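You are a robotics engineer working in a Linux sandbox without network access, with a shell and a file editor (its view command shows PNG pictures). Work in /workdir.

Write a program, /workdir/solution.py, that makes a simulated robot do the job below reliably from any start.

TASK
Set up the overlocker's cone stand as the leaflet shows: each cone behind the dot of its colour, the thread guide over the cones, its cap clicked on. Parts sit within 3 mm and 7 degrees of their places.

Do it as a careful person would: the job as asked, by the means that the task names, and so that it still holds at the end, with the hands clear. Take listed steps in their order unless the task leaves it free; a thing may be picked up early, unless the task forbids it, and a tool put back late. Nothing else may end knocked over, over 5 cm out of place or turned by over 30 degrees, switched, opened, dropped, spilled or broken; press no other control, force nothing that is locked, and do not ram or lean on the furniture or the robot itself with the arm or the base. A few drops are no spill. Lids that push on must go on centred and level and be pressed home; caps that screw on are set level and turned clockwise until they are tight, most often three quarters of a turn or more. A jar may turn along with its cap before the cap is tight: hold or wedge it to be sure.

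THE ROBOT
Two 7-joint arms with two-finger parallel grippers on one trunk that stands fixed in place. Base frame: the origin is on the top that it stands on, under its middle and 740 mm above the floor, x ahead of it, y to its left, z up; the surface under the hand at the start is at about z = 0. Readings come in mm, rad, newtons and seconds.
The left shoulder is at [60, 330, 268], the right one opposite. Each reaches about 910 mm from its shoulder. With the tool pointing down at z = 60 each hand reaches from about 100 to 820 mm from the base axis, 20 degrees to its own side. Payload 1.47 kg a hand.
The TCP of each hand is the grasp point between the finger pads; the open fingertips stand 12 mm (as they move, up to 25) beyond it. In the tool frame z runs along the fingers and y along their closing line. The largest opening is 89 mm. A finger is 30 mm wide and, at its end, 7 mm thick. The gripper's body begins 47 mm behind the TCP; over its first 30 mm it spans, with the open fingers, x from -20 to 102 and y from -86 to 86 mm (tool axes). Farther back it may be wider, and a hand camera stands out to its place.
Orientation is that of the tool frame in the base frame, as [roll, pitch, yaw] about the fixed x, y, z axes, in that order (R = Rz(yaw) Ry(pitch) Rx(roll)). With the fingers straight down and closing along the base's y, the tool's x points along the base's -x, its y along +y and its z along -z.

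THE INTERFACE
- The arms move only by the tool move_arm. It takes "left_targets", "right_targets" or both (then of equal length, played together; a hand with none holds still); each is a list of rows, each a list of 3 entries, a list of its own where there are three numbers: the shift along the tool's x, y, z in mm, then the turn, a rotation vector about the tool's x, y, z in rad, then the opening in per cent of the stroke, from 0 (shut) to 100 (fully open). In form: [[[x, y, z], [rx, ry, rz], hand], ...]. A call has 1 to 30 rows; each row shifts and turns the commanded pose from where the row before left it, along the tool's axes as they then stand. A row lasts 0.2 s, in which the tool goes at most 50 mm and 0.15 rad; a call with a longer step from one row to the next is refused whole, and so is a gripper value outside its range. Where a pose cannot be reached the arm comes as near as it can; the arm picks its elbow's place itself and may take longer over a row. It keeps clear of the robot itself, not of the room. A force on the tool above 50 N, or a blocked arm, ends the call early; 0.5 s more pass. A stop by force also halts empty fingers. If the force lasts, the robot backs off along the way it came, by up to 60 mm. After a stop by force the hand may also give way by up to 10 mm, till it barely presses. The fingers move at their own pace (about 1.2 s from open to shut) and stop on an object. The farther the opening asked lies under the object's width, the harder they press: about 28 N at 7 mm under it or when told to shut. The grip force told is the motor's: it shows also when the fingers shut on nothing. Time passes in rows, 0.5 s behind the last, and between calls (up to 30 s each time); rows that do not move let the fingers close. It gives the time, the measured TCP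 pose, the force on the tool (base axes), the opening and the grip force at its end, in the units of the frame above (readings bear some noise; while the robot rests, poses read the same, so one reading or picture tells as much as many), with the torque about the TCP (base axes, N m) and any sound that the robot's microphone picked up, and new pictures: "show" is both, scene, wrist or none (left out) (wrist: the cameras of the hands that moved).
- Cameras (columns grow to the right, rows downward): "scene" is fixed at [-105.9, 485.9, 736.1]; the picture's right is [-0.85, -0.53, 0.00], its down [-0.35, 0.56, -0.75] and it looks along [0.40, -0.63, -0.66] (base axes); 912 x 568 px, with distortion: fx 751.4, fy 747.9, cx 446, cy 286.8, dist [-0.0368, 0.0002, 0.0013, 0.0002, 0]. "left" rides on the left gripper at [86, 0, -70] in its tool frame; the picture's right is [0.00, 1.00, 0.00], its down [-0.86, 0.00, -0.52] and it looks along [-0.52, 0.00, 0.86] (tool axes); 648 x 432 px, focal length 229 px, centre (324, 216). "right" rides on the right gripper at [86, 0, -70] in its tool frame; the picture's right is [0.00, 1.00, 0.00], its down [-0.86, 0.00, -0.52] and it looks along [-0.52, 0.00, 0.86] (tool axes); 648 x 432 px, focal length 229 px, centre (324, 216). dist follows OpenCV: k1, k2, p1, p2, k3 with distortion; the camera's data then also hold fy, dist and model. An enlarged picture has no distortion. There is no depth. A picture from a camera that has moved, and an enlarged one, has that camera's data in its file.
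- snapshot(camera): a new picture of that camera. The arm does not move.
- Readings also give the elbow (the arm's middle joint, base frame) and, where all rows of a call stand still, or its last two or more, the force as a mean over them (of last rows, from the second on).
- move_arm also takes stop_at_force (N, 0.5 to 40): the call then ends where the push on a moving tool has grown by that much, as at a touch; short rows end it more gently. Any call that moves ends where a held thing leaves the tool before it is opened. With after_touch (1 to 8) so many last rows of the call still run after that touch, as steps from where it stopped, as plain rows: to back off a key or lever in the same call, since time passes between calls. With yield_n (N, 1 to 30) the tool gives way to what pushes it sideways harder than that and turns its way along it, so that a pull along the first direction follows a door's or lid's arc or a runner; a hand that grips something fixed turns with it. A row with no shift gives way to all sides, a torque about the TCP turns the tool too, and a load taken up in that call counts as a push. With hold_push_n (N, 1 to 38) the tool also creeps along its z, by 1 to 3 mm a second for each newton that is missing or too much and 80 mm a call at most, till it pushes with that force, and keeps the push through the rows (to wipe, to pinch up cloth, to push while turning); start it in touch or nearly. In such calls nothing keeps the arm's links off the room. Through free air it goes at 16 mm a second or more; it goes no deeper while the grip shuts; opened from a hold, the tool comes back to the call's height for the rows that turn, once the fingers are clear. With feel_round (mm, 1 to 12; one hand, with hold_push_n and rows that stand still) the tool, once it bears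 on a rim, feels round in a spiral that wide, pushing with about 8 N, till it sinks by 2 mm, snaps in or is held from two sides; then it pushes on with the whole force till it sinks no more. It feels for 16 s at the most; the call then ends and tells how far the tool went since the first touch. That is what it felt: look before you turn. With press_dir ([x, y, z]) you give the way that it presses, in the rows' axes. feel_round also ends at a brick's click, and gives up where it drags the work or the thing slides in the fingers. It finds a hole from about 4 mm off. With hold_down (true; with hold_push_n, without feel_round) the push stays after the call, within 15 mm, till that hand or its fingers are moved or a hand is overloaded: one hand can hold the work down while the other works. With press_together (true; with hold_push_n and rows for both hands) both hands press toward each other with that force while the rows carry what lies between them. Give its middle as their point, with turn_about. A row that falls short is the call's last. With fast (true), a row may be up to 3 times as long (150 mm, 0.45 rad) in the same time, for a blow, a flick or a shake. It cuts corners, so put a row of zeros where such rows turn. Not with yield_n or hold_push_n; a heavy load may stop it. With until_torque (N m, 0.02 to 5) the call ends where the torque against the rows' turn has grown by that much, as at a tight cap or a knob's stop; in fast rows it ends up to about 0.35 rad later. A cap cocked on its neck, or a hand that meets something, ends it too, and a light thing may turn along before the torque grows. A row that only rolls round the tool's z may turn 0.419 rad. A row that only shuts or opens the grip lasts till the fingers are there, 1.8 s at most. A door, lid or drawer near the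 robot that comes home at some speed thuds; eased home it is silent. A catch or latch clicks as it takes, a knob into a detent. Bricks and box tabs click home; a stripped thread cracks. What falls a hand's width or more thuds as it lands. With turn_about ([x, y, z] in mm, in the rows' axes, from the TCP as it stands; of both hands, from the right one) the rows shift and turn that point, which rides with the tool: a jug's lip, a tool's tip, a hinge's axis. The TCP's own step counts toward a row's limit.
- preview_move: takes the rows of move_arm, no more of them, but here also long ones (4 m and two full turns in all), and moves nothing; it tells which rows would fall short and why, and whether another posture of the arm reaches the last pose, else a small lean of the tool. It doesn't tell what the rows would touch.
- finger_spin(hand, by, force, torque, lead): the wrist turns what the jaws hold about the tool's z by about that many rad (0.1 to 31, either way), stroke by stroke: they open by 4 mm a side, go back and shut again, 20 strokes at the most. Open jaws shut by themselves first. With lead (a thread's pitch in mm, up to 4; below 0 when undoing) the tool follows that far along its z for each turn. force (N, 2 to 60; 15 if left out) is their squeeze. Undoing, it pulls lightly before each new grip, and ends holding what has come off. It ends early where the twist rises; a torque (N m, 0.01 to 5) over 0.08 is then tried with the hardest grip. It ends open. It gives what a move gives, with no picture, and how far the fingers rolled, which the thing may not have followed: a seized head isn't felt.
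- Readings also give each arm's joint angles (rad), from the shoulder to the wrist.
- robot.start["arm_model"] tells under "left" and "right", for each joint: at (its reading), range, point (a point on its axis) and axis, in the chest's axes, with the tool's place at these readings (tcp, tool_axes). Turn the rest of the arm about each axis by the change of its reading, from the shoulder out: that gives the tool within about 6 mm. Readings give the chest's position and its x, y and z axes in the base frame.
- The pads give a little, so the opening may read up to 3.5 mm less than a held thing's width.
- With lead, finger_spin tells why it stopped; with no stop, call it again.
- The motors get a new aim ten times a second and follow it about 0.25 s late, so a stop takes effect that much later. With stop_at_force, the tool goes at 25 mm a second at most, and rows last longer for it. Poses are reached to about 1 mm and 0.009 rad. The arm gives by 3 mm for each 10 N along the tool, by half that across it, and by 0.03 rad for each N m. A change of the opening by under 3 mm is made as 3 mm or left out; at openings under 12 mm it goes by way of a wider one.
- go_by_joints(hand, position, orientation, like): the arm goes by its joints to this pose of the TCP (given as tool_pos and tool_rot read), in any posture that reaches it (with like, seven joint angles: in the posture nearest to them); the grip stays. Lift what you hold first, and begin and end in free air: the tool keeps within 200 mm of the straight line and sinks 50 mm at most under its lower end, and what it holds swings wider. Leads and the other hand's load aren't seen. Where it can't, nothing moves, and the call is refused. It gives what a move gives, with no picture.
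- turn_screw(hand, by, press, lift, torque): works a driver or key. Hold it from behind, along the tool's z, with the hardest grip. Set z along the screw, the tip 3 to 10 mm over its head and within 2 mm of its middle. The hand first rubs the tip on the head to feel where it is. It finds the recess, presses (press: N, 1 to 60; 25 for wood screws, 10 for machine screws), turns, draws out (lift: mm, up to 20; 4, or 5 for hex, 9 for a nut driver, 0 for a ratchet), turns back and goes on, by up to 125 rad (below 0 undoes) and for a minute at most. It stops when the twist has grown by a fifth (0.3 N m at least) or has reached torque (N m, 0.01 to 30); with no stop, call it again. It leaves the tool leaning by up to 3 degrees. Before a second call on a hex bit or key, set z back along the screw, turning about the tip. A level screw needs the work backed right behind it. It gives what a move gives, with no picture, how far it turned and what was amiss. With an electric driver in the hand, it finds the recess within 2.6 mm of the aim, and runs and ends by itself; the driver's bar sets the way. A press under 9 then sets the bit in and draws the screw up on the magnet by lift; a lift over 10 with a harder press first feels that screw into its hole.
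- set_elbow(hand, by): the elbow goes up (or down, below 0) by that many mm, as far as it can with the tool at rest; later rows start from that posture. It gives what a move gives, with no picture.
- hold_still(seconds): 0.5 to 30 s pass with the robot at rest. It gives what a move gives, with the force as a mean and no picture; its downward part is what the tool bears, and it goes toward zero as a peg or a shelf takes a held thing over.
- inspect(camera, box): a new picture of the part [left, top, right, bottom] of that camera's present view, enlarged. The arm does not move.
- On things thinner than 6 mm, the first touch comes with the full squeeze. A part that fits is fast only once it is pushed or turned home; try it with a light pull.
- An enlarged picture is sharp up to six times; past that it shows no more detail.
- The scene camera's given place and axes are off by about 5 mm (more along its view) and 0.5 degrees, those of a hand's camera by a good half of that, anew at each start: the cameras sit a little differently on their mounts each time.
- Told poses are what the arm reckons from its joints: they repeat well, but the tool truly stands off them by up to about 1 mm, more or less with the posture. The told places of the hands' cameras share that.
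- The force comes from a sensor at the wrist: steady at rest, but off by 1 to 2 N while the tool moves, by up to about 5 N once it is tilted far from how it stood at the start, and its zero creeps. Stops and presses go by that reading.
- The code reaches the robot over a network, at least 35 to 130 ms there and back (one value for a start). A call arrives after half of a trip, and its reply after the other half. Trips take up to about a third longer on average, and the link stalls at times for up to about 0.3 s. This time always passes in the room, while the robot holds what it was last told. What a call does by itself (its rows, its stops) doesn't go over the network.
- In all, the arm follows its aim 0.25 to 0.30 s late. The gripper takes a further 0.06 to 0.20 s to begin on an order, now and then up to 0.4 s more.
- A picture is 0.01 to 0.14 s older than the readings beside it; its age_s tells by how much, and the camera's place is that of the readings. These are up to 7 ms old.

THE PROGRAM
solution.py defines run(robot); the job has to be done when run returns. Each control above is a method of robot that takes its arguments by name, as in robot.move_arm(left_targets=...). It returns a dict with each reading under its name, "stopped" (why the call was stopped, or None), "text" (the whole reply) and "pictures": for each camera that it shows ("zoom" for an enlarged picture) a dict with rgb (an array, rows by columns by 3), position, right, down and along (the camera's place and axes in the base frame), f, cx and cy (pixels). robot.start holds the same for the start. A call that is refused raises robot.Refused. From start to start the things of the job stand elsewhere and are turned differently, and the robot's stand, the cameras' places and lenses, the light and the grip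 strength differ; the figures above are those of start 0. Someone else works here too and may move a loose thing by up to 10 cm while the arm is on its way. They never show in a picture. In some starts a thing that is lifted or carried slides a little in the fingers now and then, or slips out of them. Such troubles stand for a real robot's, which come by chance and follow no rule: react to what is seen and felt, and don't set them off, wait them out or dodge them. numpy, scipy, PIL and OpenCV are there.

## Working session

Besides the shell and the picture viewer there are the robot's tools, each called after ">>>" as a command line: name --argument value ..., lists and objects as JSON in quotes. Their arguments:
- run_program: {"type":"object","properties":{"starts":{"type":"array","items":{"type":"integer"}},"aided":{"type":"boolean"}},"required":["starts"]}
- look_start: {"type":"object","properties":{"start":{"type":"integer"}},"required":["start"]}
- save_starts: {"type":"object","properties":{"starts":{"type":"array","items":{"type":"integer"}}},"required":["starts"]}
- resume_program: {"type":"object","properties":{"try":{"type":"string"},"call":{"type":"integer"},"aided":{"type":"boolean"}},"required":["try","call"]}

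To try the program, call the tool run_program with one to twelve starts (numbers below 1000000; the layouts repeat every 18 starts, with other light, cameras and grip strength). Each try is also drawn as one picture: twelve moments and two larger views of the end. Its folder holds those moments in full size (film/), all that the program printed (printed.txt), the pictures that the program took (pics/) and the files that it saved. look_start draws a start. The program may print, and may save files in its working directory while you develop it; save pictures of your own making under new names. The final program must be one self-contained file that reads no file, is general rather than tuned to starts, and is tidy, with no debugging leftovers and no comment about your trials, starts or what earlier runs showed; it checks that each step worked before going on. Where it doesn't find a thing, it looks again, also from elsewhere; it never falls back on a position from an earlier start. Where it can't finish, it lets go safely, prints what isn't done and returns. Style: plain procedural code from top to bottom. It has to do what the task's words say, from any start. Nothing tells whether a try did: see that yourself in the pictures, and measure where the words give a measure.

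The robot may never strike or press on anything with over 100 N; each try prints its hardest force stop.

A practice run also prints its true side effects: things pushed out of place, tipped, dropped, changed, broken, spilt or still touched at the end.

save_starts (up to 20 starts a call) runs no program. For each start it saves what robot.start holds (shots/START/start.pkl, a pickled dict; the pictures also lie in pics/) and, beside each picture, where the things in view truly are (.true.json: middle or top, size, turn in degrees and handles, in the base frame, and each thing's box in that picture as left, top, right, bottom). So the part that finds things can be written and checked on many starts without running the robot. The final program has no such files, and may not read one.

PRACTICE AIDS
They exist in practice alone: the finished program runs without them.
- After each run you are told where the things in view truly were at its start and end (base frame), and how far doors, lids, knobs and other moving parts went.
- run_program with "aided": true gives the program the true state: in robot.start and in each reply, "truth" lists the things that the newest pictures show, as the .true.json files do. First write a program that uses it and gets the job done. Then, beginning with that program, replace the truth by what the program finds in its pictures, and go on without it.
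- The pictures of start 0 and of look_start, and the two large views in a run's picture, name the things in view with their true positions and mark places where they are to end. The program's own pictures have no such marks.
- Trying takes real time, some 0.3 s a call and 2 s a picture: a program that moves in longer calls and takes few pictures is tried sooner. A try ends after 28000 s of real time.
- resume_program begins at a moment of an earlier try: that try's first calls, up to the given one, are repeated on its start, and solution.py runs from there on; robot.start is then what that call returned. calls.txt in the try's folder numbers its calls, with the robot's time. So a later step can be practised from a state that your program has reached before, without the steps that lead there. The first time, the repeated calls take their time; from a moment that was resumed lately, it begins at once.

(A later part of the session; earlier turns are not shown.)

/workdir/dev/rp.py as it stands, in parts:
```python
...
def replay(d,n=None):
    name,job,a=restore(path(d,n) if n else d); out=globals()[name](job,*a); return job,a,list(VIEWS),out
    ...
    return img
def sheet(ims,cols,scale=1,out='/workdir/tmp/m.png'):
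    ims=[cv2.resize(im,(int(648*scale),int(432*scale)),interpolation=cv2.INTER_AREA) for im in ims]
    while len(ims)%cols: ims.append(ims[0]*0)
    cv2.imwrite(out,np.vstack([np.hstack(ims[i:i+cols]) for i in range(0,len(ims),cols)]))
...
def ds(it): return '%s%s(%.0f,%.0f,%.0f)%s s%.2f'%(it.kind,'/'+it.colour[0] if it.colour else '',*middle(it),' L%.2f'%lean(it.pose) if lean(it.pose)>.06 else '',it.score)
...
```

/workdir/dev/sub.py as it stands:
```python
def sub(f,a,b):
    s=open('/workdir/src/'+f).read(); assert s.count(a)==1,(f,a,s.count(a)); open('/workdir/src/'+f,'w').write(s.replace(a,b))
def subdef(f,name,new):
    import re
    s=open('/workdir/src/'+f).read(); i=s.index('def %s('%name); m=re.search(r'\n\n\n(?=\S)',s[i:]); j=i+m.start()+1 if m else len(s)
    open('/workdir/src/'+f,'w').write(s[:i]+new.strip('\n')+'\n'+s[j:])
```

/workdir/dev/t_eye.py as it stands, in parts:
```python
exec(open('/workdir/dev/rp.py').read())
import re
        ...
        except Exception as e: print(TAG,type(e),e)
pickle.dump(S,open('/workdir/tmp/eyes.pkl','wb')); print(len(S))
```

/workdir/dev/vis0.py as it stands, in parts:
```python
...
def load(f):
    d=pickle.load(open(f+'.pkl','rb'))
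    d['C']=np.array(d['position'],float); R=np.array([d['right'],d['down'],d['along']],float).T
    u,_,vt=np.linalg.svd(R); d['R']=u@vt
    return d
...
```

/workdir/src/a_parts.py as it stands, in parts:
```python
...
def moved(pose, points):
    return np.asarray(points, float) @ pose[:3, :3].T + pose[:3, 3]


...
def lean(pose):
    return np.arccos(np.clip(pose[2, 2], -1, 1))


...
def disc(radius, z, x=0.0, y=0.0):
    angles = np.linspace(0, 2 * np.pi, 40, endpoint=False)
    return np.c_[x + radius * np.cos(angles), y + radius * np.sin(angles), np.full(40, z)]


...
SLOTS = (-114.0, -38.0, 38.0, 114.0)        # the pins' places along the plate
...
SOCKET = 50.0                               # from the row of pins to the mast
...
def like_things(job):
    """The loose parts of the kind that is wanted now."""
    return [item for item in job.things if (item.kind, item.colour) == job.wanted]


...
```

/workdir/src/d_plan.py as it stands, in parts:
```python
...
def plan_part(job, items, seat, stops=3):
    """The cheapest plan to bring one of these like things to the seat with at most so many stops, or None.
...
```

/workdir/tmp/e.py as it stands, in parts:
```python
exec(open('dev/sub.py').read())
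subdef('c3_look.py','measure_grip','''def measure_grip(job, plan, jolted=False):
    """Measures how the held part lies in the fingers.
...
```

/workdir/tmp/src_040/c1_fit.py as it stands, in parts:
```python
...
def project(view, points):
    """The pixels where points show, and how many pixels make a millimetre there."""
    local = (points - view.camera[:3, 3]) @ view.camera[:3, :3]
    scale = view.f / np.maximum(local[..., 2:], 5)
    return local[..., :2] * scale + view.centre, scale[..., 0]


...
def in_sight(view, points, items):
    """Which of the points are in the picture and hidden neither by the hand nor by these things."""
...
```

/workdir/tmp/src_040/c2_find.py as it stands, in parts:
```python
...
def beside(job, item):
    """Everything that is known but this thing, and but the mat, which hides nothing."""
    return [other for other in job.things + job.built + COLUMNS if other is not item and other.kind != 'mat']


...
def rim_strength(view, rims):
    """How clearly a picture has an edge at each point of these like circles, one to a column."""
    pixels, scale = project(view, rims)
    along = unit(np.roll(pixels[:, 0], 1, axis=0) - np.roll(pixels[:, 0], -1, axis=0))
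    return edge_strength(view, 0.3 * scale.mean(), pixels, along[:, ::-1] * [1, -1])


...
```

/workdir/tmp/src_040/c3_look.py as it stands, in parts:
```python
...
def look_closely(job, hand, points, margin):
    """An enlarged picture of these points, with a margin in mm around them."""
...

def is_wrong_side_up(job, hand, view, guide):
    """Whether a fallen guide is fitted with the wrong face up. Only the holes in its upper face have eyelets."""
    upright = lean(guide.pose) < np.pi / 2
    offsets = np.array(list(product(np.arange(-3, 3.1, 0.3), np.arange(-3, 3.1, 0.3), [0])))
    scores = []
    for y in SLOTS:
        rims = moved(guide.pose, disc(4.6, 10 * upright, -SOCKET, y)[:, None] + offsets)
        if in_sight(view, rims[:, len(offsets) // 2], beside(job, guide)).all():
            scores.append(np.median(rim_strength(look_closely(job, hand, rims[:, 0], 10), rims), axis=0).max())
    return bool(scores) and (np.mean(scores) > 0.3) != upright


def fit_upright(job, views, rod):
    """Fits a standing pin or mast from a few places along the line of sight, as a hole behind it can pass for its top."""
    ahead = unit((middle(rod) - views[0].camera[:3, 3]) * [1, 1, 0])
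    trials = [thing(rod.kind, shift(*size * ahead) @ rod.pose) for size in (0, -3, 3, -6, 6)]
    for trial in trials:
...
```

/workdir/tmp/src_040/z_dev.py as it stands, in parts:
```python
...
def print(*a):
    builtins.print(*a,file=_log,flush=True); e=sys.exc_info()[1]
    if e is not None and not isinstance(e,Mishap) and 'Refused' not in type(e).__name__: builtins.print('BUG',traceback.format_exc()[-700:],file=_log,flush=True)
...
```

```bash
cd /workdir && export OMP_NUM_THREADS=1 OPENBLAS_NUM_THREADS=1; cat > tmp/v2.py <<'E'
exec(open('/workdir/dev/rp.py').read())
S=pickle.load(open('/workdir/tmp/eyes.pkl','rb')); ims=[]; rows=[]
for i,(tag,pose,y,v) in enumerate(S):
    view=NS(camera=v['camera'],f=v['f'],centre=v['centre'],rgb=cv2.imdecode(v['png'],1),edges={})
    up=lean(pose)<np.pi/2
    offsets=np.array(list(product(np.arange(-3,3.1,0.3),np.arange(-3,3.1,0.3),[0])))
    old=np.median(rim_strength(view,moved(pose,disc(4.6,10*up,-SOCKET,y)[:,None]+offsets)),axis=0).max()
    offsets=np.array(list(product(np.arange(-4,4.1,0.4),np.arange(-6,6.1,0.4),[0])))
    hole=rim_strength(view,moved(pose,disc(2.5,10*up,-SOCKET,y)[:,None]+offsets)).mean(axis=0); o=offsets[hole.argmax()]
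    rims=np.stack([disc(r,10*up,-SOCKET,y)+o for r in np.arange(3.9,5.3,0.2)],axis=1)
    s=rim_strength(view,moved(pose,rims)).max(axis=1)
    c,sc=project(view,moved(pose,np.array([-SOCKET,y,10*up])+o)); h=int(9*sc)
    im=cv2.resize(cv2.getRectSubPix(view.rgb,(2*h,2*h),tuple(map(float,c))),(96,96))[...,::-1].copy()
    rows.append((np.percentile(s,35),old,hole.max(),tag,im))
rows.sort(key=lambda r:r[0])
for new,old,hole,tag,im in rows:
    cv2.putText(im,'%d %d %d'%(new*100,old*100,hole*100),(1,11),0,.42,(255,0,255),1); cv2.putText(im,tag[1:],(1,93),0,.38,(0,0,255),1); ims.append(im)
while len(ims)%19: ims.append(ims[0]*0)
cv2.imwrite('/workdir/tmp/m.png',np.vstack([np.hstack(ims[i:i+19]) for i in range(0,len(ims),19)]))
E
time python3 tmp/v2.py
```

```text
real	0m7.431s
user	0m5.881s
sys	0m1.251s
```

View /workdir/tmp/m.png

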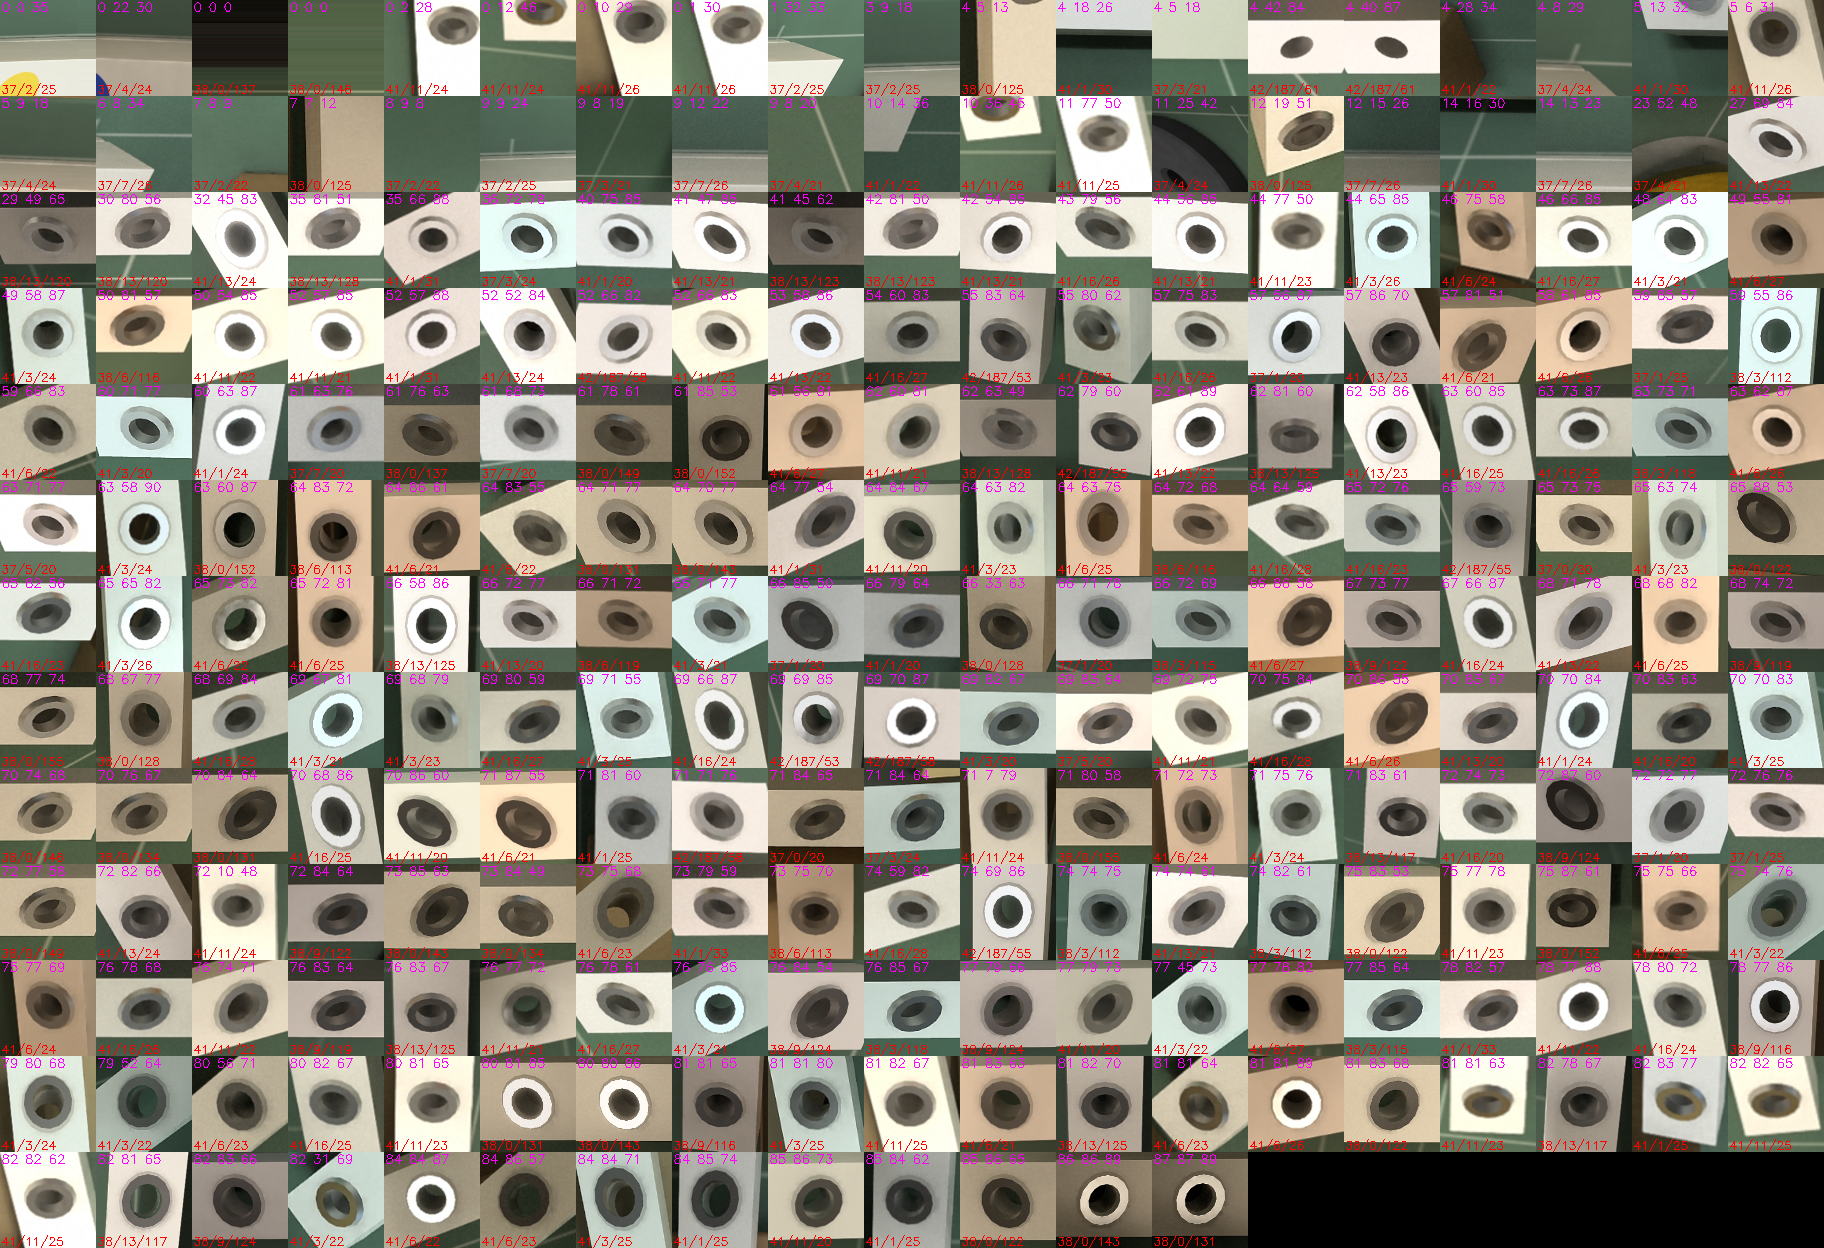

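```bash
cd /workdir && export OMP_NUM_THREADS=1 OPENBLAS_NUM_THREADS=1; cat > tmp/ed.py <<'E'
exec(open('dev/sub.py').read())
subdef('c3_look.py','is_wrong_side_up','''def is_wrong_side_up(job, hand, view, guide):
    """Whether a fallen guide is fitted with the wrong face up. Only the holes in its upper face have eyelets."""
    upright = bool(lean(guide.pose) < np.pi / 2)
    offsets = np.array(list(product(np.arange(-4, 4.1, 0.4), np.arange(-6, 6.1, 0.4), [0])))
    eyelets = []
    for y in SLOTS:
        rim = moved(guide.pose, disc(4.6, 10 * upright, -SOCKET, y))
        if in_sight(view, rim, beside(job, guide)).all():
            close = look_closely(job, hand, rim, 10)
            holes = rim_strength(close, moved(guide.pose, disc(2.5, 10 * upright, -SOCKET, y)[:, None] + offsets)).mean(axis=0)
            if holes.max() > 0.55:
                rims = np.stack([disc(size, 10 * upright, -SOCKET, y) for size in np.arange(3.9, 5.3, 0.2)], axis=1)
                strengths = rim_strength(close, moved(guide.pose, rims + offsets[holes.argmax()])).max(axis=1)
                eyelets.append(np.percentile(strengths, 35))
    return bool(eyelets) and (np.mean(eyelets) > 0.19) != upright
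''')
E
python3 tmp/ed.py; cat > tmp/v1.py <<'E'
exec(open('/workdir/dev/rp.py').read())
for d,n in (('042_start187',53),('042_start187',58),('042_start187',61),('041_start11',24),('038_start13',120)):
    job,a,V,out=replay(d,n); print(d,n,ds(a[1]),out)
    if n==61:
        job.barred=[]; p=plan_part(job,like_things(job),job.seat); print(p and (p.hand,p.cost,p.stop[:3,3],lean(p.stop)))
E
python3 tmp/v1.py; sed -n '/== guide/,/== cap/p' runs/042_start187/log.txt | grep -A32 "TURN OVER" | cut -c1-170
```

```text
042_start187 53 guide(435,-199,27) L0.20 s0.68 True
042_start187 58 guide(332,36,15) s0.65 True
042_start187 61 guide(381,141,15) L3.07 s0.65 True
('left', np.float64(92.40714946735949), array([387.8, 148.4,  71.7]), np.float64(0.9999999999999999))
041_start11 24 guide(462,111,16) s0.68 True
038_start13 120 guide(334,28,14) s0.75 True
   TURN OVER
   #271 959s l J [400.9 161.4 347.6] F [-1.1  0.3  0.4] w 22.0 25.3  [ 0.   0.1 -0.   1.8  0.8  2.1  0.8]  
   #272 962s l m [400.3 161.4 123.9] F [-1.2  0.4  0.6] w 22.0 26.2    
  v059 measure_grip [1s] d [ 4.2 -0.  -3.3] r [-0.1 -4.6 -0.3] s0.71
   #274 963s l m [404.5 164.6 107.1] F [-1.1  0.7  0.5] w 22.0 26.4    
   #275 966s l m [404.8 165.7  68.5] F [-1.5  0.7  0.4] w 22.0 25.9 [3]   
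   #276 968s l m [404.6 165.3  68.8] F [-1.5  0.3  0.8] w 44.1 0.1    
   #278 970s l m [403.5 164.9 348.3] F [-1.   0.2  1. ] w 44.1 0.2    
 take guide(369,130,14) s0.45 left cost 15 flip False put toollean 0.00 pitch 0.00 
   #279 972s l J [404.  165.7 347.8] F [ 0.4 -0.2 -0.4] w 44.1 0.0  [ 0.4 -0.3  0.   2.   0.   1.4  1.2]  
  v060 look_again [0s] 
   #282 976s l m [404.4 165.2  97.5] F [ 0.4 -0.4 -0.4] w 44.1 0.0    
   side: fitted up True wrong False 
  v061 measure_loose [0s] guide(380,140,14) s0.70 d [15.  -0.4  0.4] r [-0.1 -0.9  0.1] True
   #287 978s l m [415.4 175.3  60. ] F [ 0.5 -0.4 -0.6] w 44.1 0.1    
   #288 979s l m [415.3 174.9  36.2] F [ 0.3 -0.1 -0.7] w 44.1 0.1 [6]   
   #289 981s l m [415.5 174.8  36.2] F [ 0.5 -0.3 -0.3] w 22.0 25.7    
   #291 984s l m [415.6 175.   64.4] F [ 0.5  0.1 -0.9] w 22.0 25.4 [12]   
   #293 986s l m [415.6 175.3 349.6] F [ 0.7 -0.3 -1.1] w 22.0 26.3    
   #294 989s l J [ 307.3 -198.4  350.2] F [ 0.5 -0.4 -0.9] w 22.0 25.9  [ 1.1  0.4  0.   1.1 -0.   1.6  1.1]  
   #295 991s l m [ 305.9 -164.5  340. ] F [ 0.6  0.  -0.6] w 22.0 25.7    
  v062 measure_grip [0s] d [0.5 0.9 1. ] r [ 0.2 -3.7  0.1] s0.61
  v063 measure_seat [0s] d [-0.3  1.7 -0. ] r [-0.4 -0.1  0.1] s['0.70']
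   #298 992s l m [ 306.9 -198.3  319.6] F [ 0.4 -0.2 -0.4] w 22.0 26.2    
   #299 993s l m [ 307.  -198.1  301. ] F [ 0.5 -0.4 -0.6] w 22.0 26.0    
   #300 996s l m [ 307.3 -198.4  281.7] F [ 0.5  0.1 -0.6] w 22.0 26.2 [5]   
   #301 998s l m [ 307.1 -198.5  274.7] F [ 0.5 -0.5 -0.6] w 22.0 25.7 [5]   
   #302 999s l m [ 307.5 -199.3  271.4] F [ 0.6 -0.1  0.7] w 22.0 25.8 [5]  stopped in row 6 (left hand): touch; the c 
   #303 1000s l m [ 307.8 -198.6  271.2] F [ 0.6 -0.3  0.1] w 44.1 0.1    
   #304 1002s l m [ 307.6 -198.7  332.4] F [ 0.3 -0.1 -0.7] w 44.1 0.0    
  v064 sits [0s] guide(246,-198,244) L0.08 s0.61 d [-10.5  -0.4  -0.4] r [ 0.1 -8.3 -0.6] True
   #307 1003s l m [ 307.  -198.3  347. ] F [ 0.6 -0.3 -0.2] w 44.1 0.1    
== cap 0 real 907 cpu 37
```

```bash
cd /workdir
grep -n -i "force on the tool\|blocked\|above 50\|overload" runs/0[34]*/log.txt | cut -c1-230 | head -30; echo; grep -v '^   #' runs/038_start173/log.txt | grep -v 'look_again.*\] $' | cut -c1-190 | head -70
```

```text
runs/033_start151/log.txt:140:   #173 264s r m [ 265.6 -153.4  137.7] F [ 0.7 -0.3  1.4] w 7.9 27.9 [5]  stopped in row 3 (right hand): the force on the tool passed its limit at 52 N (the reading {'stops so far': '1, the hardest a
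runs/033_start151/log.txt:146:   #179 285s r m [ 263.8 -154.2  137.1] F [ 0.3 -0.5  0. ] w 7.9 28.0   stopped in row 1 (right hand): the force on the tool passed its limit at 51 N (the reading {'stops so far': '2, the hardest at 5
runs/033_start151/log.txt:154:   #187 291s r m [ 265.6 -155.1  137.3] F [ 0.2 -0.3  1.8] w 7.9 28.1 [5]  stopped in row 2 (right hand): the force on the tool passed its limit at 53 N (the reading {'stops so far': '3, the hardest a
runs/033_start151/log.txt:161:   #194 312s r m [ 265.3 -156.1  137.7] F [ 0.5 -0.3  2.5] w 7.9 27.8 [5]  stopped in row 2 (right hand): the force on the tool passed its limit at 52 N (the reading {'stops so far': '4, the hardest a
runs/033_start151/log.txt:171:   #204 340s r m [ 265.1 -156.6  136.2] F [ 0.7  0.1 -1.3] w 7.9 28.0 [5]  stopped in row 3 (right hand): the force on the tool passed its limit at 55 N (the reading {'stops so far': '5, the hardest a
runs/033_start151/log.txt:177:   #210 361s r m [ 267.  -153.2  136.3] F [ 0.3  0.2 -1.5] w 7.9 27.9   stopped in row 1 (right hand): the force on the tool passed its limit at 70 N (the reading {'stops so far': '6, the hardest at 7
runs/038_start173/log.txt:529:   #654 813s r m [399.3 311.  222.9] F [ 1.5  0.3 -0.4] w 88.4 0.0   stopped in row 5 (right hand): the force on the tool passed its limit at 64 N (the reading {'stops so far': '1, the hardest at 64 N
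runs/038_start173/log.txt:543:   #676 872s l m [486.2 404.8 177.4] F [-1.2  2.3  3.5] w 29.2 0.2   stopped in row 5 (left hand): the force on the tool passed its limit at 68 N (the readings {'stops so far': '2, the hardest at 68 N
runs/038_start173/log.txt:555:   #696 888s l m [489.1 410.8 170.6] F [-1.5  0.5  5.7] w 29.2 0.1   stopped in row 6 (left hand): the force on the tool passed its limit at 77 N (the readings {'stops so far': '3, the hardest at 77 N
runs/038_start173/log.txt:567:   #716 908s l m [489.9 429.  207.1] F [ 0.3 -0.7  0.8] w 38.4 0.1   stopped in row 5 (left hand): the force on the tool passed its limit at 70 N (the readings {'stops so far': '4, the hardest at 77 N

  v001 get_bearings [79s] +cone/r(323,346,60) s0.57 +cone/b(413,464,60) s0.59 +cone/g(323,446,60) s0.56 +cone/y(433,345,60) s0.46 +holder(307,-103,28) s0.72 +holder(393,-275,28) s0.69 +holde
== pin 0 real 283 cpu 79
 take pin(233,474,59) s0.68 left cost 24 flip True put toollean 0.00 pitch -0.00 
  v003 measure_loose [0s] pin(232,474,59) s0.72 d [1.  0.5 0. ] r [0.  0.1 0.2] True ERR [ 0.   1.  -0.3] tilt 0/0
#71 REFUSED go_by_joints it found no way there; nothing moved [257.6 -14.3 285.8]
  v004 measure_grip [0s] d [-0.6 -1.   0.6] r [ 0.1 -0.1 -0. ] s0.57 ERR [-0.2  1.1 -0. ] tilt 0/0
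  v005 measure_seat [0s] d [-0.5  1.5 -0. ] r [-0.  0. -0.] s['0.83']
  v006 sits [0s] pin(257,-12,63) s0.67 d [-0.2  0.3 -0. ] r [-0.2  0.2  0. ] True ERR [-0.1  1.7 -0.4] tilt 0/0 TRUE [257, -14, 63]
== pin 1 real 356 cpu 81
 take pin(233,422,59) s0.57 left cost 14 flip True put toollean 0.00 pitch -0.00 
  v008 measure_loose [0s] pin(232,426,59) s0.56 d [-0.  -3.6  0.1] r [ 0.3  1.2 -0.1] True ERR [0.1 5.3 0.2] tilt 1/0
#102 REFUSED go_by_joints it found no way there; nothing moved [257.2  63.3 285.8]
  v009 measure_grip [0s] d [-0.2  0.1 -2.7] r [0.2 0.9 0. ] s0.42 ERR [ 1.5 -4.7 -3.2] tilt 0/0
  v010 measure_seat [0s] d [ 0.1  0.2 -0.1] r [ 0.  -0.   0.1] s['0.87']
  v011 measure_grip [0s] d [ 0.8  0.4 -1.1] r [  1.  -17.8  -0.1] s0.42 ERR [ 0.2 -0.1 -3.6] tilt 11/1
  v012 measure_seat [0s] d [-0.2 -0.4 -0.1] r [-0.  0.  0.] s['0.88']
pin 2: it does not go into its seat
#174 REFUSED go_by_joints it found no way there; nothing moved [257.8  63.6 289.6]
#175 REFUSED go_by_joints it found no way there; nothing moved [258.3  64.3 289.6]
#178 REFUSED go_by_joints it found no way there; nothing moved [258.1  64.1 289.6]
#181 REFUSED go_by_joints it found no way there; nothing moved [258.   63.9 289.6]
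#184 REFUSED go_by_joints it found no way there; nothing moved [257.8  63.6 289.6]
#187 REFUSED go_by_joints it found no way there; nothing moved [257.8  63.6 289.6]
  v013 measure_grip [0s] d [1.6 0.4 9.8] r [-0.2  1.6  0.1] s0.62 ERR [-1.  -1.5  6.9] tilt 1/10
  v014 measure_seat [0s] d [ 0.   0.1 -0.1] r [-0. -0. -0.] s['0.86']
  v015 measure_grip [0s] d [-1.2  0.   3. ] r [ 0.2 -1.3 -0. ] s0.59 ERR [-0.3  0.7  9.4] tilt 1/8
  v016 measure_seat [0s] d [ 0.1 -0.2 -0.1] r [ 0. -0.  0.] s['0.86']
pin 2: it does not go into its seat
  v017 measure_grip [0s] d [ 0.2  0.7 -0.8] r [-0.1  1.1  0.1] s0.57 ERR [-1.2  0.9  8.2] tilt 1/9
  v018 measure_seat [0s] d [-0.3 -0.  -0.1] r [ 0.  0. -0.] s['0.82']
  v019 measure_grip [0s] d [ 1.3  0.3 -3.5] r [0.1 1.1 0. ] s0.57 ERR [-2.8 -0.5  4.7] tilt 1/9
  v020 measure_seat [0s] d [ 0.1 -0.1 -0.1] r [ 0. -0. -0.] s['0.82']
pin 2: it does not go into its seat
#323 REFUSED go_by_joints it found no way there; nothing moved [320.3 275.5 280.9]
#325 REFUSED go_by_joints it found no way there; nothing moved [320.  205.4 280.9]
#328 REFUSED go_by_joints it found no way there; nothing moved [303.5 338.4 280.9]
#331 REFUSED go_by_joints it found no way there; nothing moved [233.2 428.1 280.9]
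#334 REFUSED go_by_joints it found no way there; nothing moved [233.2 428.1 280.9]
  v021 measure_grip [0s] d [ 1.2  0.3 -2.4] r [-0.1  0.1  0. ] s0.36 ERR [-0.9 -4.   2.6] tilt 1/9
 take pin(232,426,59) s0.45 left cost 14 flip True put toollean 0.01 pitch -0.00 
  v022 look_again [2s] +thick mast(60,443,13) L1.48 s0.57
  v023 measure_loose [0s] pin(222,422,59) s0.29 d [  0.  -11.4   0.1] r [-0.9  0.5  0. ] False ERR [-10.1  53.3   0.2] tilt 0/0
pin 2: it is not where it was seen
  v024 look_around [2s] -guide(386,99,26) s0.57 +guide(387,102,26) s0.41 +pin(1,350,10) L1.46 s0.35 TRUE (55, 451, 4)/90 (232, 369, 59)/0 (232, 317, 59)/0
 take pin(233,370,59) s0.42 left cost 25 flip True put toollean 0.00 pitch -0.00 
  v025 look_again [0s] +pin(428,225,59) s0.32
  v026 measure_loose [0s] pin(232,370,59) s0.71 d [0.9 0.4 0. ] r [-0.  -0.1 -0.2] True ERR [ 0.   0.9 -0.2] tilt 0/0
#381 REFUSED go_by_joints it found no way there; nothing moved [257.   62.8 285.8]
  v027 measure_grip [0s] d [-1.1  0.5  4.5] r [-0.9 -0.5  0. ] s0.55 ERR [2.  0.7 3.7] tilt 1/0
  v028 measure_seat [0s] d [ 0.1  0.2 -0.1] r [ 0.  -0.  -0.2] s['0.81']
  v029 measure_grip [0s] d [ 1.2  0.6 -3.6] r [0.9 1.2 0. ] s0.74 ERR [ 0.2  1.3 -0.1] tilt 1/1
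  v030 measure_seat [0s] d [ 0.3 -0.6 -0.1] r [ 0.  -0.  -0.2] s['0.83']
  v031 sits [0s] pin(257,63,62) s0.75 d [-0.1  0.5  0. ] r [-0.3 -0.3 -0. ] True ERR [ 0.1  1.1 -0.9] tilt 0/0 TRUE [257, 62, 63]
== pin 2 real 891 cpu 90
 take pin(233,317,59) s0.41 left cost 14 flip True put toollean 0.00 pitch -0.00 
  v032 look_again [0s] +pin(443,248,59) s0.33
  v033 measure_loose [0s] pin(232,318,59) s0.77 d [ 1.  -1.4  0.1] r [-0.2  0.5 -0.6] True ERR [-0.4  0.9  0.1] tilt 0/0
  v034 measure_grip [0s] d [ 0.3  0.4 -0.1] r [ 0.2 -0.4  0. ] s0.69 ERR [-0.1  0.9 -0.7] tilt 0/0
  v035 measure_seat [0s] d [-0.5  0.3 -0.1] r [ 0.  -0.   0.1] s['0.87']
  v036 sits [0s] pin(257,139,62) s0.73 d [ 0.1 -0.1  0. ] r [-0.2 -0.5 -0. ] True ERR [ 0.   0.8 -0.9] tilt 0/0 TRUE [257, 138, 63]
== pin 3 real 930 cpu 91
 take pin(443,248,59) s0.33 left cost 41 flip True put toollean 0.00 pitch -0.00 
  v037 look_again [1s] +pin(522,146,4) L1.57 s0.35
  v038 measure_loose [0s] pin(445,263,59) s0.17 d [ 1.5 15.1  0. ] r [-0.9 -0.   0. ] False ERR [187.7 125.2  -4.2] tilt 0/0
pin 4: it is not where it was seen
  v039 look_around [2s] +pin(528,2,4) L1.57 s0.36 TRUE (55, 451, 4)/90
 take pin(428,225,59) s0.32 left cost 43 flip True put toollean 0.00 pitch -0.00 
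  v040 look_again [1s] +pin(402,281,59) s0.32
  v041 measure_loose [0s] pin(415,233,59) s0.23 d [-12.5   7.3   0. ] r [ 0.  -0.1  0. ] False ERR [158.2  94.5  -4.2] tilt 0/0
pin 4: it is not where it was seen
```

```bash
cd /workdir && sed -n '505,572p' runs/038_start173/log.txt | cut -c1-235
```

```text
   #611 764s l m [338.   71.6 340.5] F [0.5 0.9 0.5] w 88.4 0.1    
   #615 766s l J [436.1 386.2 340.4] F [0.5 0.7 0.7] w 88.4 0.1  [-0.1 -0.3 -0.   2.1 -0.   1.4 -1.3]  
   #616 767s l m [436.1 386.2 340.4] F [0.6 0.7 0.4] w 88.4 0.0    
  v053 survey [4s] +pin(528,28,4) L1.57 s0.32 TRUE (55, 451, 4)/90
   #620 773s l J [180.2 762.8 330.3] F [-0.1  0.5  0.4] w 88.4 0.1  [-1.2 -0.1 -0.1  1.9 -0.   1.4 -1.6]  
   #621 777s r J [ 249.2 -659.9  340. ] F [0.2 0.  0.5] w 88.8 0.1  [-1.  -0.3 -0.   2.1 -0.   1.4  0. ]  
   #622 778s r m [ 249.2 -659.8  340. ] F [0.2 0.  0.6] w 88.8 0.1    
   #626 780s r J [ 436.  -385.6  340. ] F [-0.3  0.3  0.3] w 88.8 0.0  [-0.2 -0.3  0.   2.1 -0.   1.4  0. ]  
   #627 780s r m [ 436.  -387.2  339.8] F [ 0.1 -0.1  0.6] w 88.8 0.1    
   #631 782s r J [337.8 -70.6 339.4] F [0.3 0.  0.7] w 88.8 0.0  [ 0.7 -0.3  0.   2.1  0.   1.4  0. ]  
   #632 783s r m [338.2 -71.  339.5] F [0.2 0.1 0.6] w 88.8 0.0    
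   #636 786s r J [ 460.2 -442.3  335.2] F [0.2 0.1 0.4] w 88.8 0.0  [-0.3 -0.2  0.   2.   0.   1.4  0.8]  
   #637 788s r J [ 179.6 -763.1  330.6] F [-0.1  0.1  0.3] w 88.8 0.0  [-1.3 -0.1 -0.   1.9 -0.   1.4  1.6]  
   #638 791s l J [446.2 483.5 335.1] F [0.4 0.6 0.8] w 88.4 0.1  [-0.4 -0.2 -0.   2.  -0.   1.4 -0.8]  
   #639 794s l J [383.8 131.3 340. ] F [0.5 0.7 0.6] w 88.4 0.0  [ 0.5 -0.3  0.   2.1  0.   1.4  0. ]  
   #640 794s l m [383.8 131.4 340. ] F [0.3 1.  0.6] w 88.4 0.0    
   #644 796s l J [416.4 460.6 340. ] F [0.2 0.8 0.7] w 88.4 0.0  [-0.3 -0.3 -0.   2.1 -0.   1.4  0. ]  
   #645 797s l m [416.8 460.1 340.3] F [0.3 0.7 0.5] w 88.4 0.1    
  v054 survey [4s] +pin(396,312,26) L1.86 s0.42 TRUE (55, 451, 4)/90
 take pin(396,312,26) L1.86 s0.42 right cost 64 flip False put toollean 0.77 pitch -0.55 
   #649 804s l J [179.8 763.7 330.5] F [0.6 0.5 0.8] w 88.4 0.0  [-1.2 -0.1 -0.1  1.9 -0.   1.4 -1.6]  
   #650 807s r J [ 641.7 -388.5  279.5] F [0.2 0.  0.2] w 88.8 0.0  [-0.   0.2  0.   1.8 -0.4  1.   0.6]  
   #651 810s r J [392.1 307.1 229.6] F [ 3.1 -2.2  0.7] w 89.2 0.5  [ 1.   0.5  0.   1.7  0.8  0.4 -1.6]  
  v055 look_again [1s] +pin(472,416,11) L1.68 s0.57
   #654 813s r m [399.3 311.  222.9] F [ 1.5  0.3 -0.4] w 88.4 0.0   stopped in row 5 (right hand): the force on the tool passed its limit at 64 N (the reading {'stops so far': '1, the hardest at 64 N'}
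pin 4: the hand met something on its way
   #655 819s r m [401.6 311.  226.4] F [5.7 2.4 0.3] w 73.2 27.3    {'stops so far': '1, the hardest at 64 N'}
   #657 820s r m [402.5 310.4 230.5] F [ 6.2  1.8 -1.9] w 72.8 28.1    {'stops so far': '1, the hardest at 64 N'}
   #658 823s r m [402.  309.5 231.2] F [0.5 0.2 0.7] w 88.8 0.0    {'stops so far': '1, the hardest at 64 N'}
   #659 824s r J [304.1 126.9 260.5] F [0.1 0.  0.5] w 88.8 0.0  [ 1.1  0.1  0.   1.8 -0.   1.2 -1.6]  {'stops so far': '1, the hardest at 64 N'}
   #663 827s r J [304.4 126.6 260.2] F [ 0.1 -0.1  0.4] w 88.8 0.0  [ 1.1  0.1 -0.   1.8  0.   1.2 -0. ]  {'stops so far': '1, the hardest at 64 N'}
   #667 830s r J [304.  126.8 260. ] F [0.  0.  0.5] w 88.8 0.1  [ 1.   0.1  0.   1.8 -0.   1.2  1.6]  {'stops so far': '1, the hardest at 64 N'}
  v056 look_around [40s] -cone/r(323,346,60) s0.57 -cone/b(413,464,60) s0.59 -cone/g(323,446,60) s0.56 -cone/y(433,345,60) s0.46 +cone/r(256,324,52) L1.87 s0.36 TRUE (55, 451, 4)/90
 take pin(472,416,11) L1.68 s0.57 left cost 45 flip False put toollean 0.92 pitch -0.55 
   #671 862s r J [ 541.2 -384.5  295.5] F [ 0.2 -0.3  0.6] w 88.8 0.1  [ 0.2  0.  -0.3  1.8  0.   1.3  1.6]  {'stops so far': '1, the hardest at 64 N'}
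   #672 865s r J [ 179.9 -763.6  330.3] F [ 0.2 -0.3  0.5] w 88.8 0.0  [-1.3 -0.1 -0.   1.9  0.   1.4  1.6]  {'stops so far': '1, the hardest at 64 N'}
   #673 870s l J [475.5 409.8 230.1] F [0.3 1.1 0.7] w 88.4 0.0  [-0.3  0.   0.5  2.2 -0.9  1.4  2. ]  {'stops so far': '1, the hardest at 64 N'}
  v057 look_again [0s] 
   #676 872s l m [486.2 404.8 177.4] F [-1.2  2.3  3.5] w 29.2 0.2   stopped in row 5 (left hand): the force on the tool passed its limit at 68 N (the readings {'stops so far': '2, the hardest at 68 N'}
pin 4: the hand met something on its way
   #677 872s l m [486.3 405.1 177.9] F [-1.4  1.5  4. ] w 29.2 0.0    {'stops so far': '2, the hardest at 68 N'}
   #679 874s l m [487.1 403.8 230.1] F [0.8 1.1 0.8] w 29.2 0.0    {'stops so far': '2, the hardest at 68 N'}
   #680 875s l m [487.3 403.9 230. ] F [0.5 1.1 0.9] w 88.8 0.1    {'stops so far': '2, the hardest at 68 N'}
   #681 877s l J [486.2 404.7 260.3] F [0.5 0.6 0.3] w 88.8 0.0  [-0.2 -0.1  0.1  2.1  0.   1.2  1.6]  {'stops so far': '2, the hardest at 68 N'}
   #685 880s l J [486.  404.7 259.8] F [0.2 0.9 0.3] w 88.8 0.2  [-0.1 -0.1 -0.   2.1 -0.   1.2  0. ]  {'stops so far': '2, the hardest at 68 N'}
   #689 883s l J [485.8 404.7 259.6] F [-0.1  0.7  0.5] w 88.8 0.0  [-0.2 -0.1 -0.   2.1 -0.   1.2 -1.6]  {'stops so far': '2, the hardest at 68 N'}
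  v058 look_around [1s] -cone/r(256,324,52) L1.87 s0.36 TRUE (55, 451, 4)/90
 take pin(472,416,11) L1.46 s0.57 left cost 38 flip False put toollean 0.68 pitch 0.80 
   #693 886s l J [476.7 410.4 230.2] F [0.2 0.7 0.7] w 88.8 0.2  [-0.  -0.   0.2  2.2 -0.7  1.3 -1.3]  {'stops so far': '2, the hardest at 68 N'}
  v059 look_again [0s] 
   #696 888s l m [489.1 410.8 170.6] F [-1.5  0.5  5.7] w 29.2 0.1   stopped in row 6 (left hand): the force on the tool passed its limit at 77 N (the readings {'stops so far': '3, the hardest at 77 N'}
pin 4: the hand met something on its way
   #697 889s l m [489.2 411.  171.1] F [-1.4  0.7  6.3] w 29.2 0.1    {'stops so far': '3, the hardest at 77 N'}
   #699 890s l m [489.2 410.8 227.6] F [0.3 1.3 0.5] w 29.6 0.0    {'stops so far': '3, the hardest at 77 N'}
   #700 892s l m [489.5 410.6 228. ] F [0.1 0.8 0.5] w 88.8 0.0    {'stops so far': '3, the hardest at 77 N'}
   #701 893s l J [488.5 410.3 259.7] F [0.3 0.4 0.2] w 88.8 0.1  [-0.2 -0.1 -0.   2.1 -0.   1.2 -1.6]  {'stops so far': '3, the hardest at 77 N'}
   #705 896s l J [488.7 411.  260.3] F [0.2 0.4 0.6] w 88.8 0.1  [-0.2 -0.1  0.   2.1  0.   1.2 -0. ]  {'stops so far': '3, the hardest at 77 N'}
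   #709 899s l J [488.9 410.4 260.1] F [-0.2  0.9  0.4] w 88.8 0.0  [-0.2 -0.1  0.   2.1  0.   1.2  1.6]  {'stops so far': '3, the hardest at 77 N'}
  v060 look_around [1s]  TRUE (55, 451, 4)/90
 take pin(472,416,11) L1.46 s0.57 left cost 42 flip False put toollean 0.89 pitch -0.80 
   #713 906s l J [477.4 426.5 229.9] F [ 0.5 -0.1  0.1] w 88.8 0.0  [-0.6  0.3  0.   1.7  0.6  1.8 -2.2]  {'stops so far': '3, the hardest at 77 N'}
  v061 look_again [0s] 
   #716 908s l m [489.9 429.  207.1] F [ 0.3 -0.7  0.8] w 38.4 0.1   stopped in row 5 (left hand): the force on the tool passed its limit at 70 N (the readings {'stops so far': '4, the hardest at 77 N'}
pin 4: the hand met something on its way
   #717 909s l m [489.3 430.8 207. ] F [ 0.4 -0.1  0.3] w 29.6 0.1    {'stops so far': '4, the hardest at 77 N'}
   #719 910s l m [489.1 430.4 230.2] F [0.2 0.  0.6] w 29.6 0.0    {'stops so far': '4, the hardest at 77 N'}
   #720 912s l m [489.2 430.4 230.1] F [-0.1  0.   0.5] w 88.8 0.0    {'stops so far': '4, the hardest at 77 N'}
   #721 913s l J [489.8 428.9 260. ] F [-0.2  0.4  0.2] w 88.8 0.1  [-0.2 -0.1 -0.   2.1  0.   1.2 -1.6]  {'stops so far': '4, the hardest at 77 N'}
```

```bash
cd /workdir && ls && cat build.sh && wc -l src/*.py && ls runs | tail -20
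```

```text
__pycache__
build.sh
dev
pics
runs
shots
solution.py
src
start0
tmp
#!/bin/bash
cd /workdir/src
MAIN="a_parts.py b_motion.py c1_fit.py c2_find.py c3_look.py d_plan.py e_job.py"
case $1 in
 dev) cat $MAIN z_rec.py z_dev.py > ../solution.py; [ -n "$2" ] && echo "$2" >> ../solution.py;;
 final) cat $MAIN > ../solution.py;;
esac
python3 -m py_compile ../solution.py && wc -l ../solution.py
   210 src/a_parts.py
   231 src/b_motion.py
   187 src/c1_fit.py
   393 src/c2_find.py
   356 src/c3_look.py
   289 src/d_plan.py
   356 src/e_job.py
    80 src/z_dev.py
    46 src/z_rec.py
  2148 total
039_start185
039_start190
039_start194
039_start195
039_start196
040_start186
040_start187
040_start188
040_start189
040_start191
040_start192
040_start193
040_start197
041_start1
041_start11
041_start13
041_start16
041_start3
041_start6
042_start187
```

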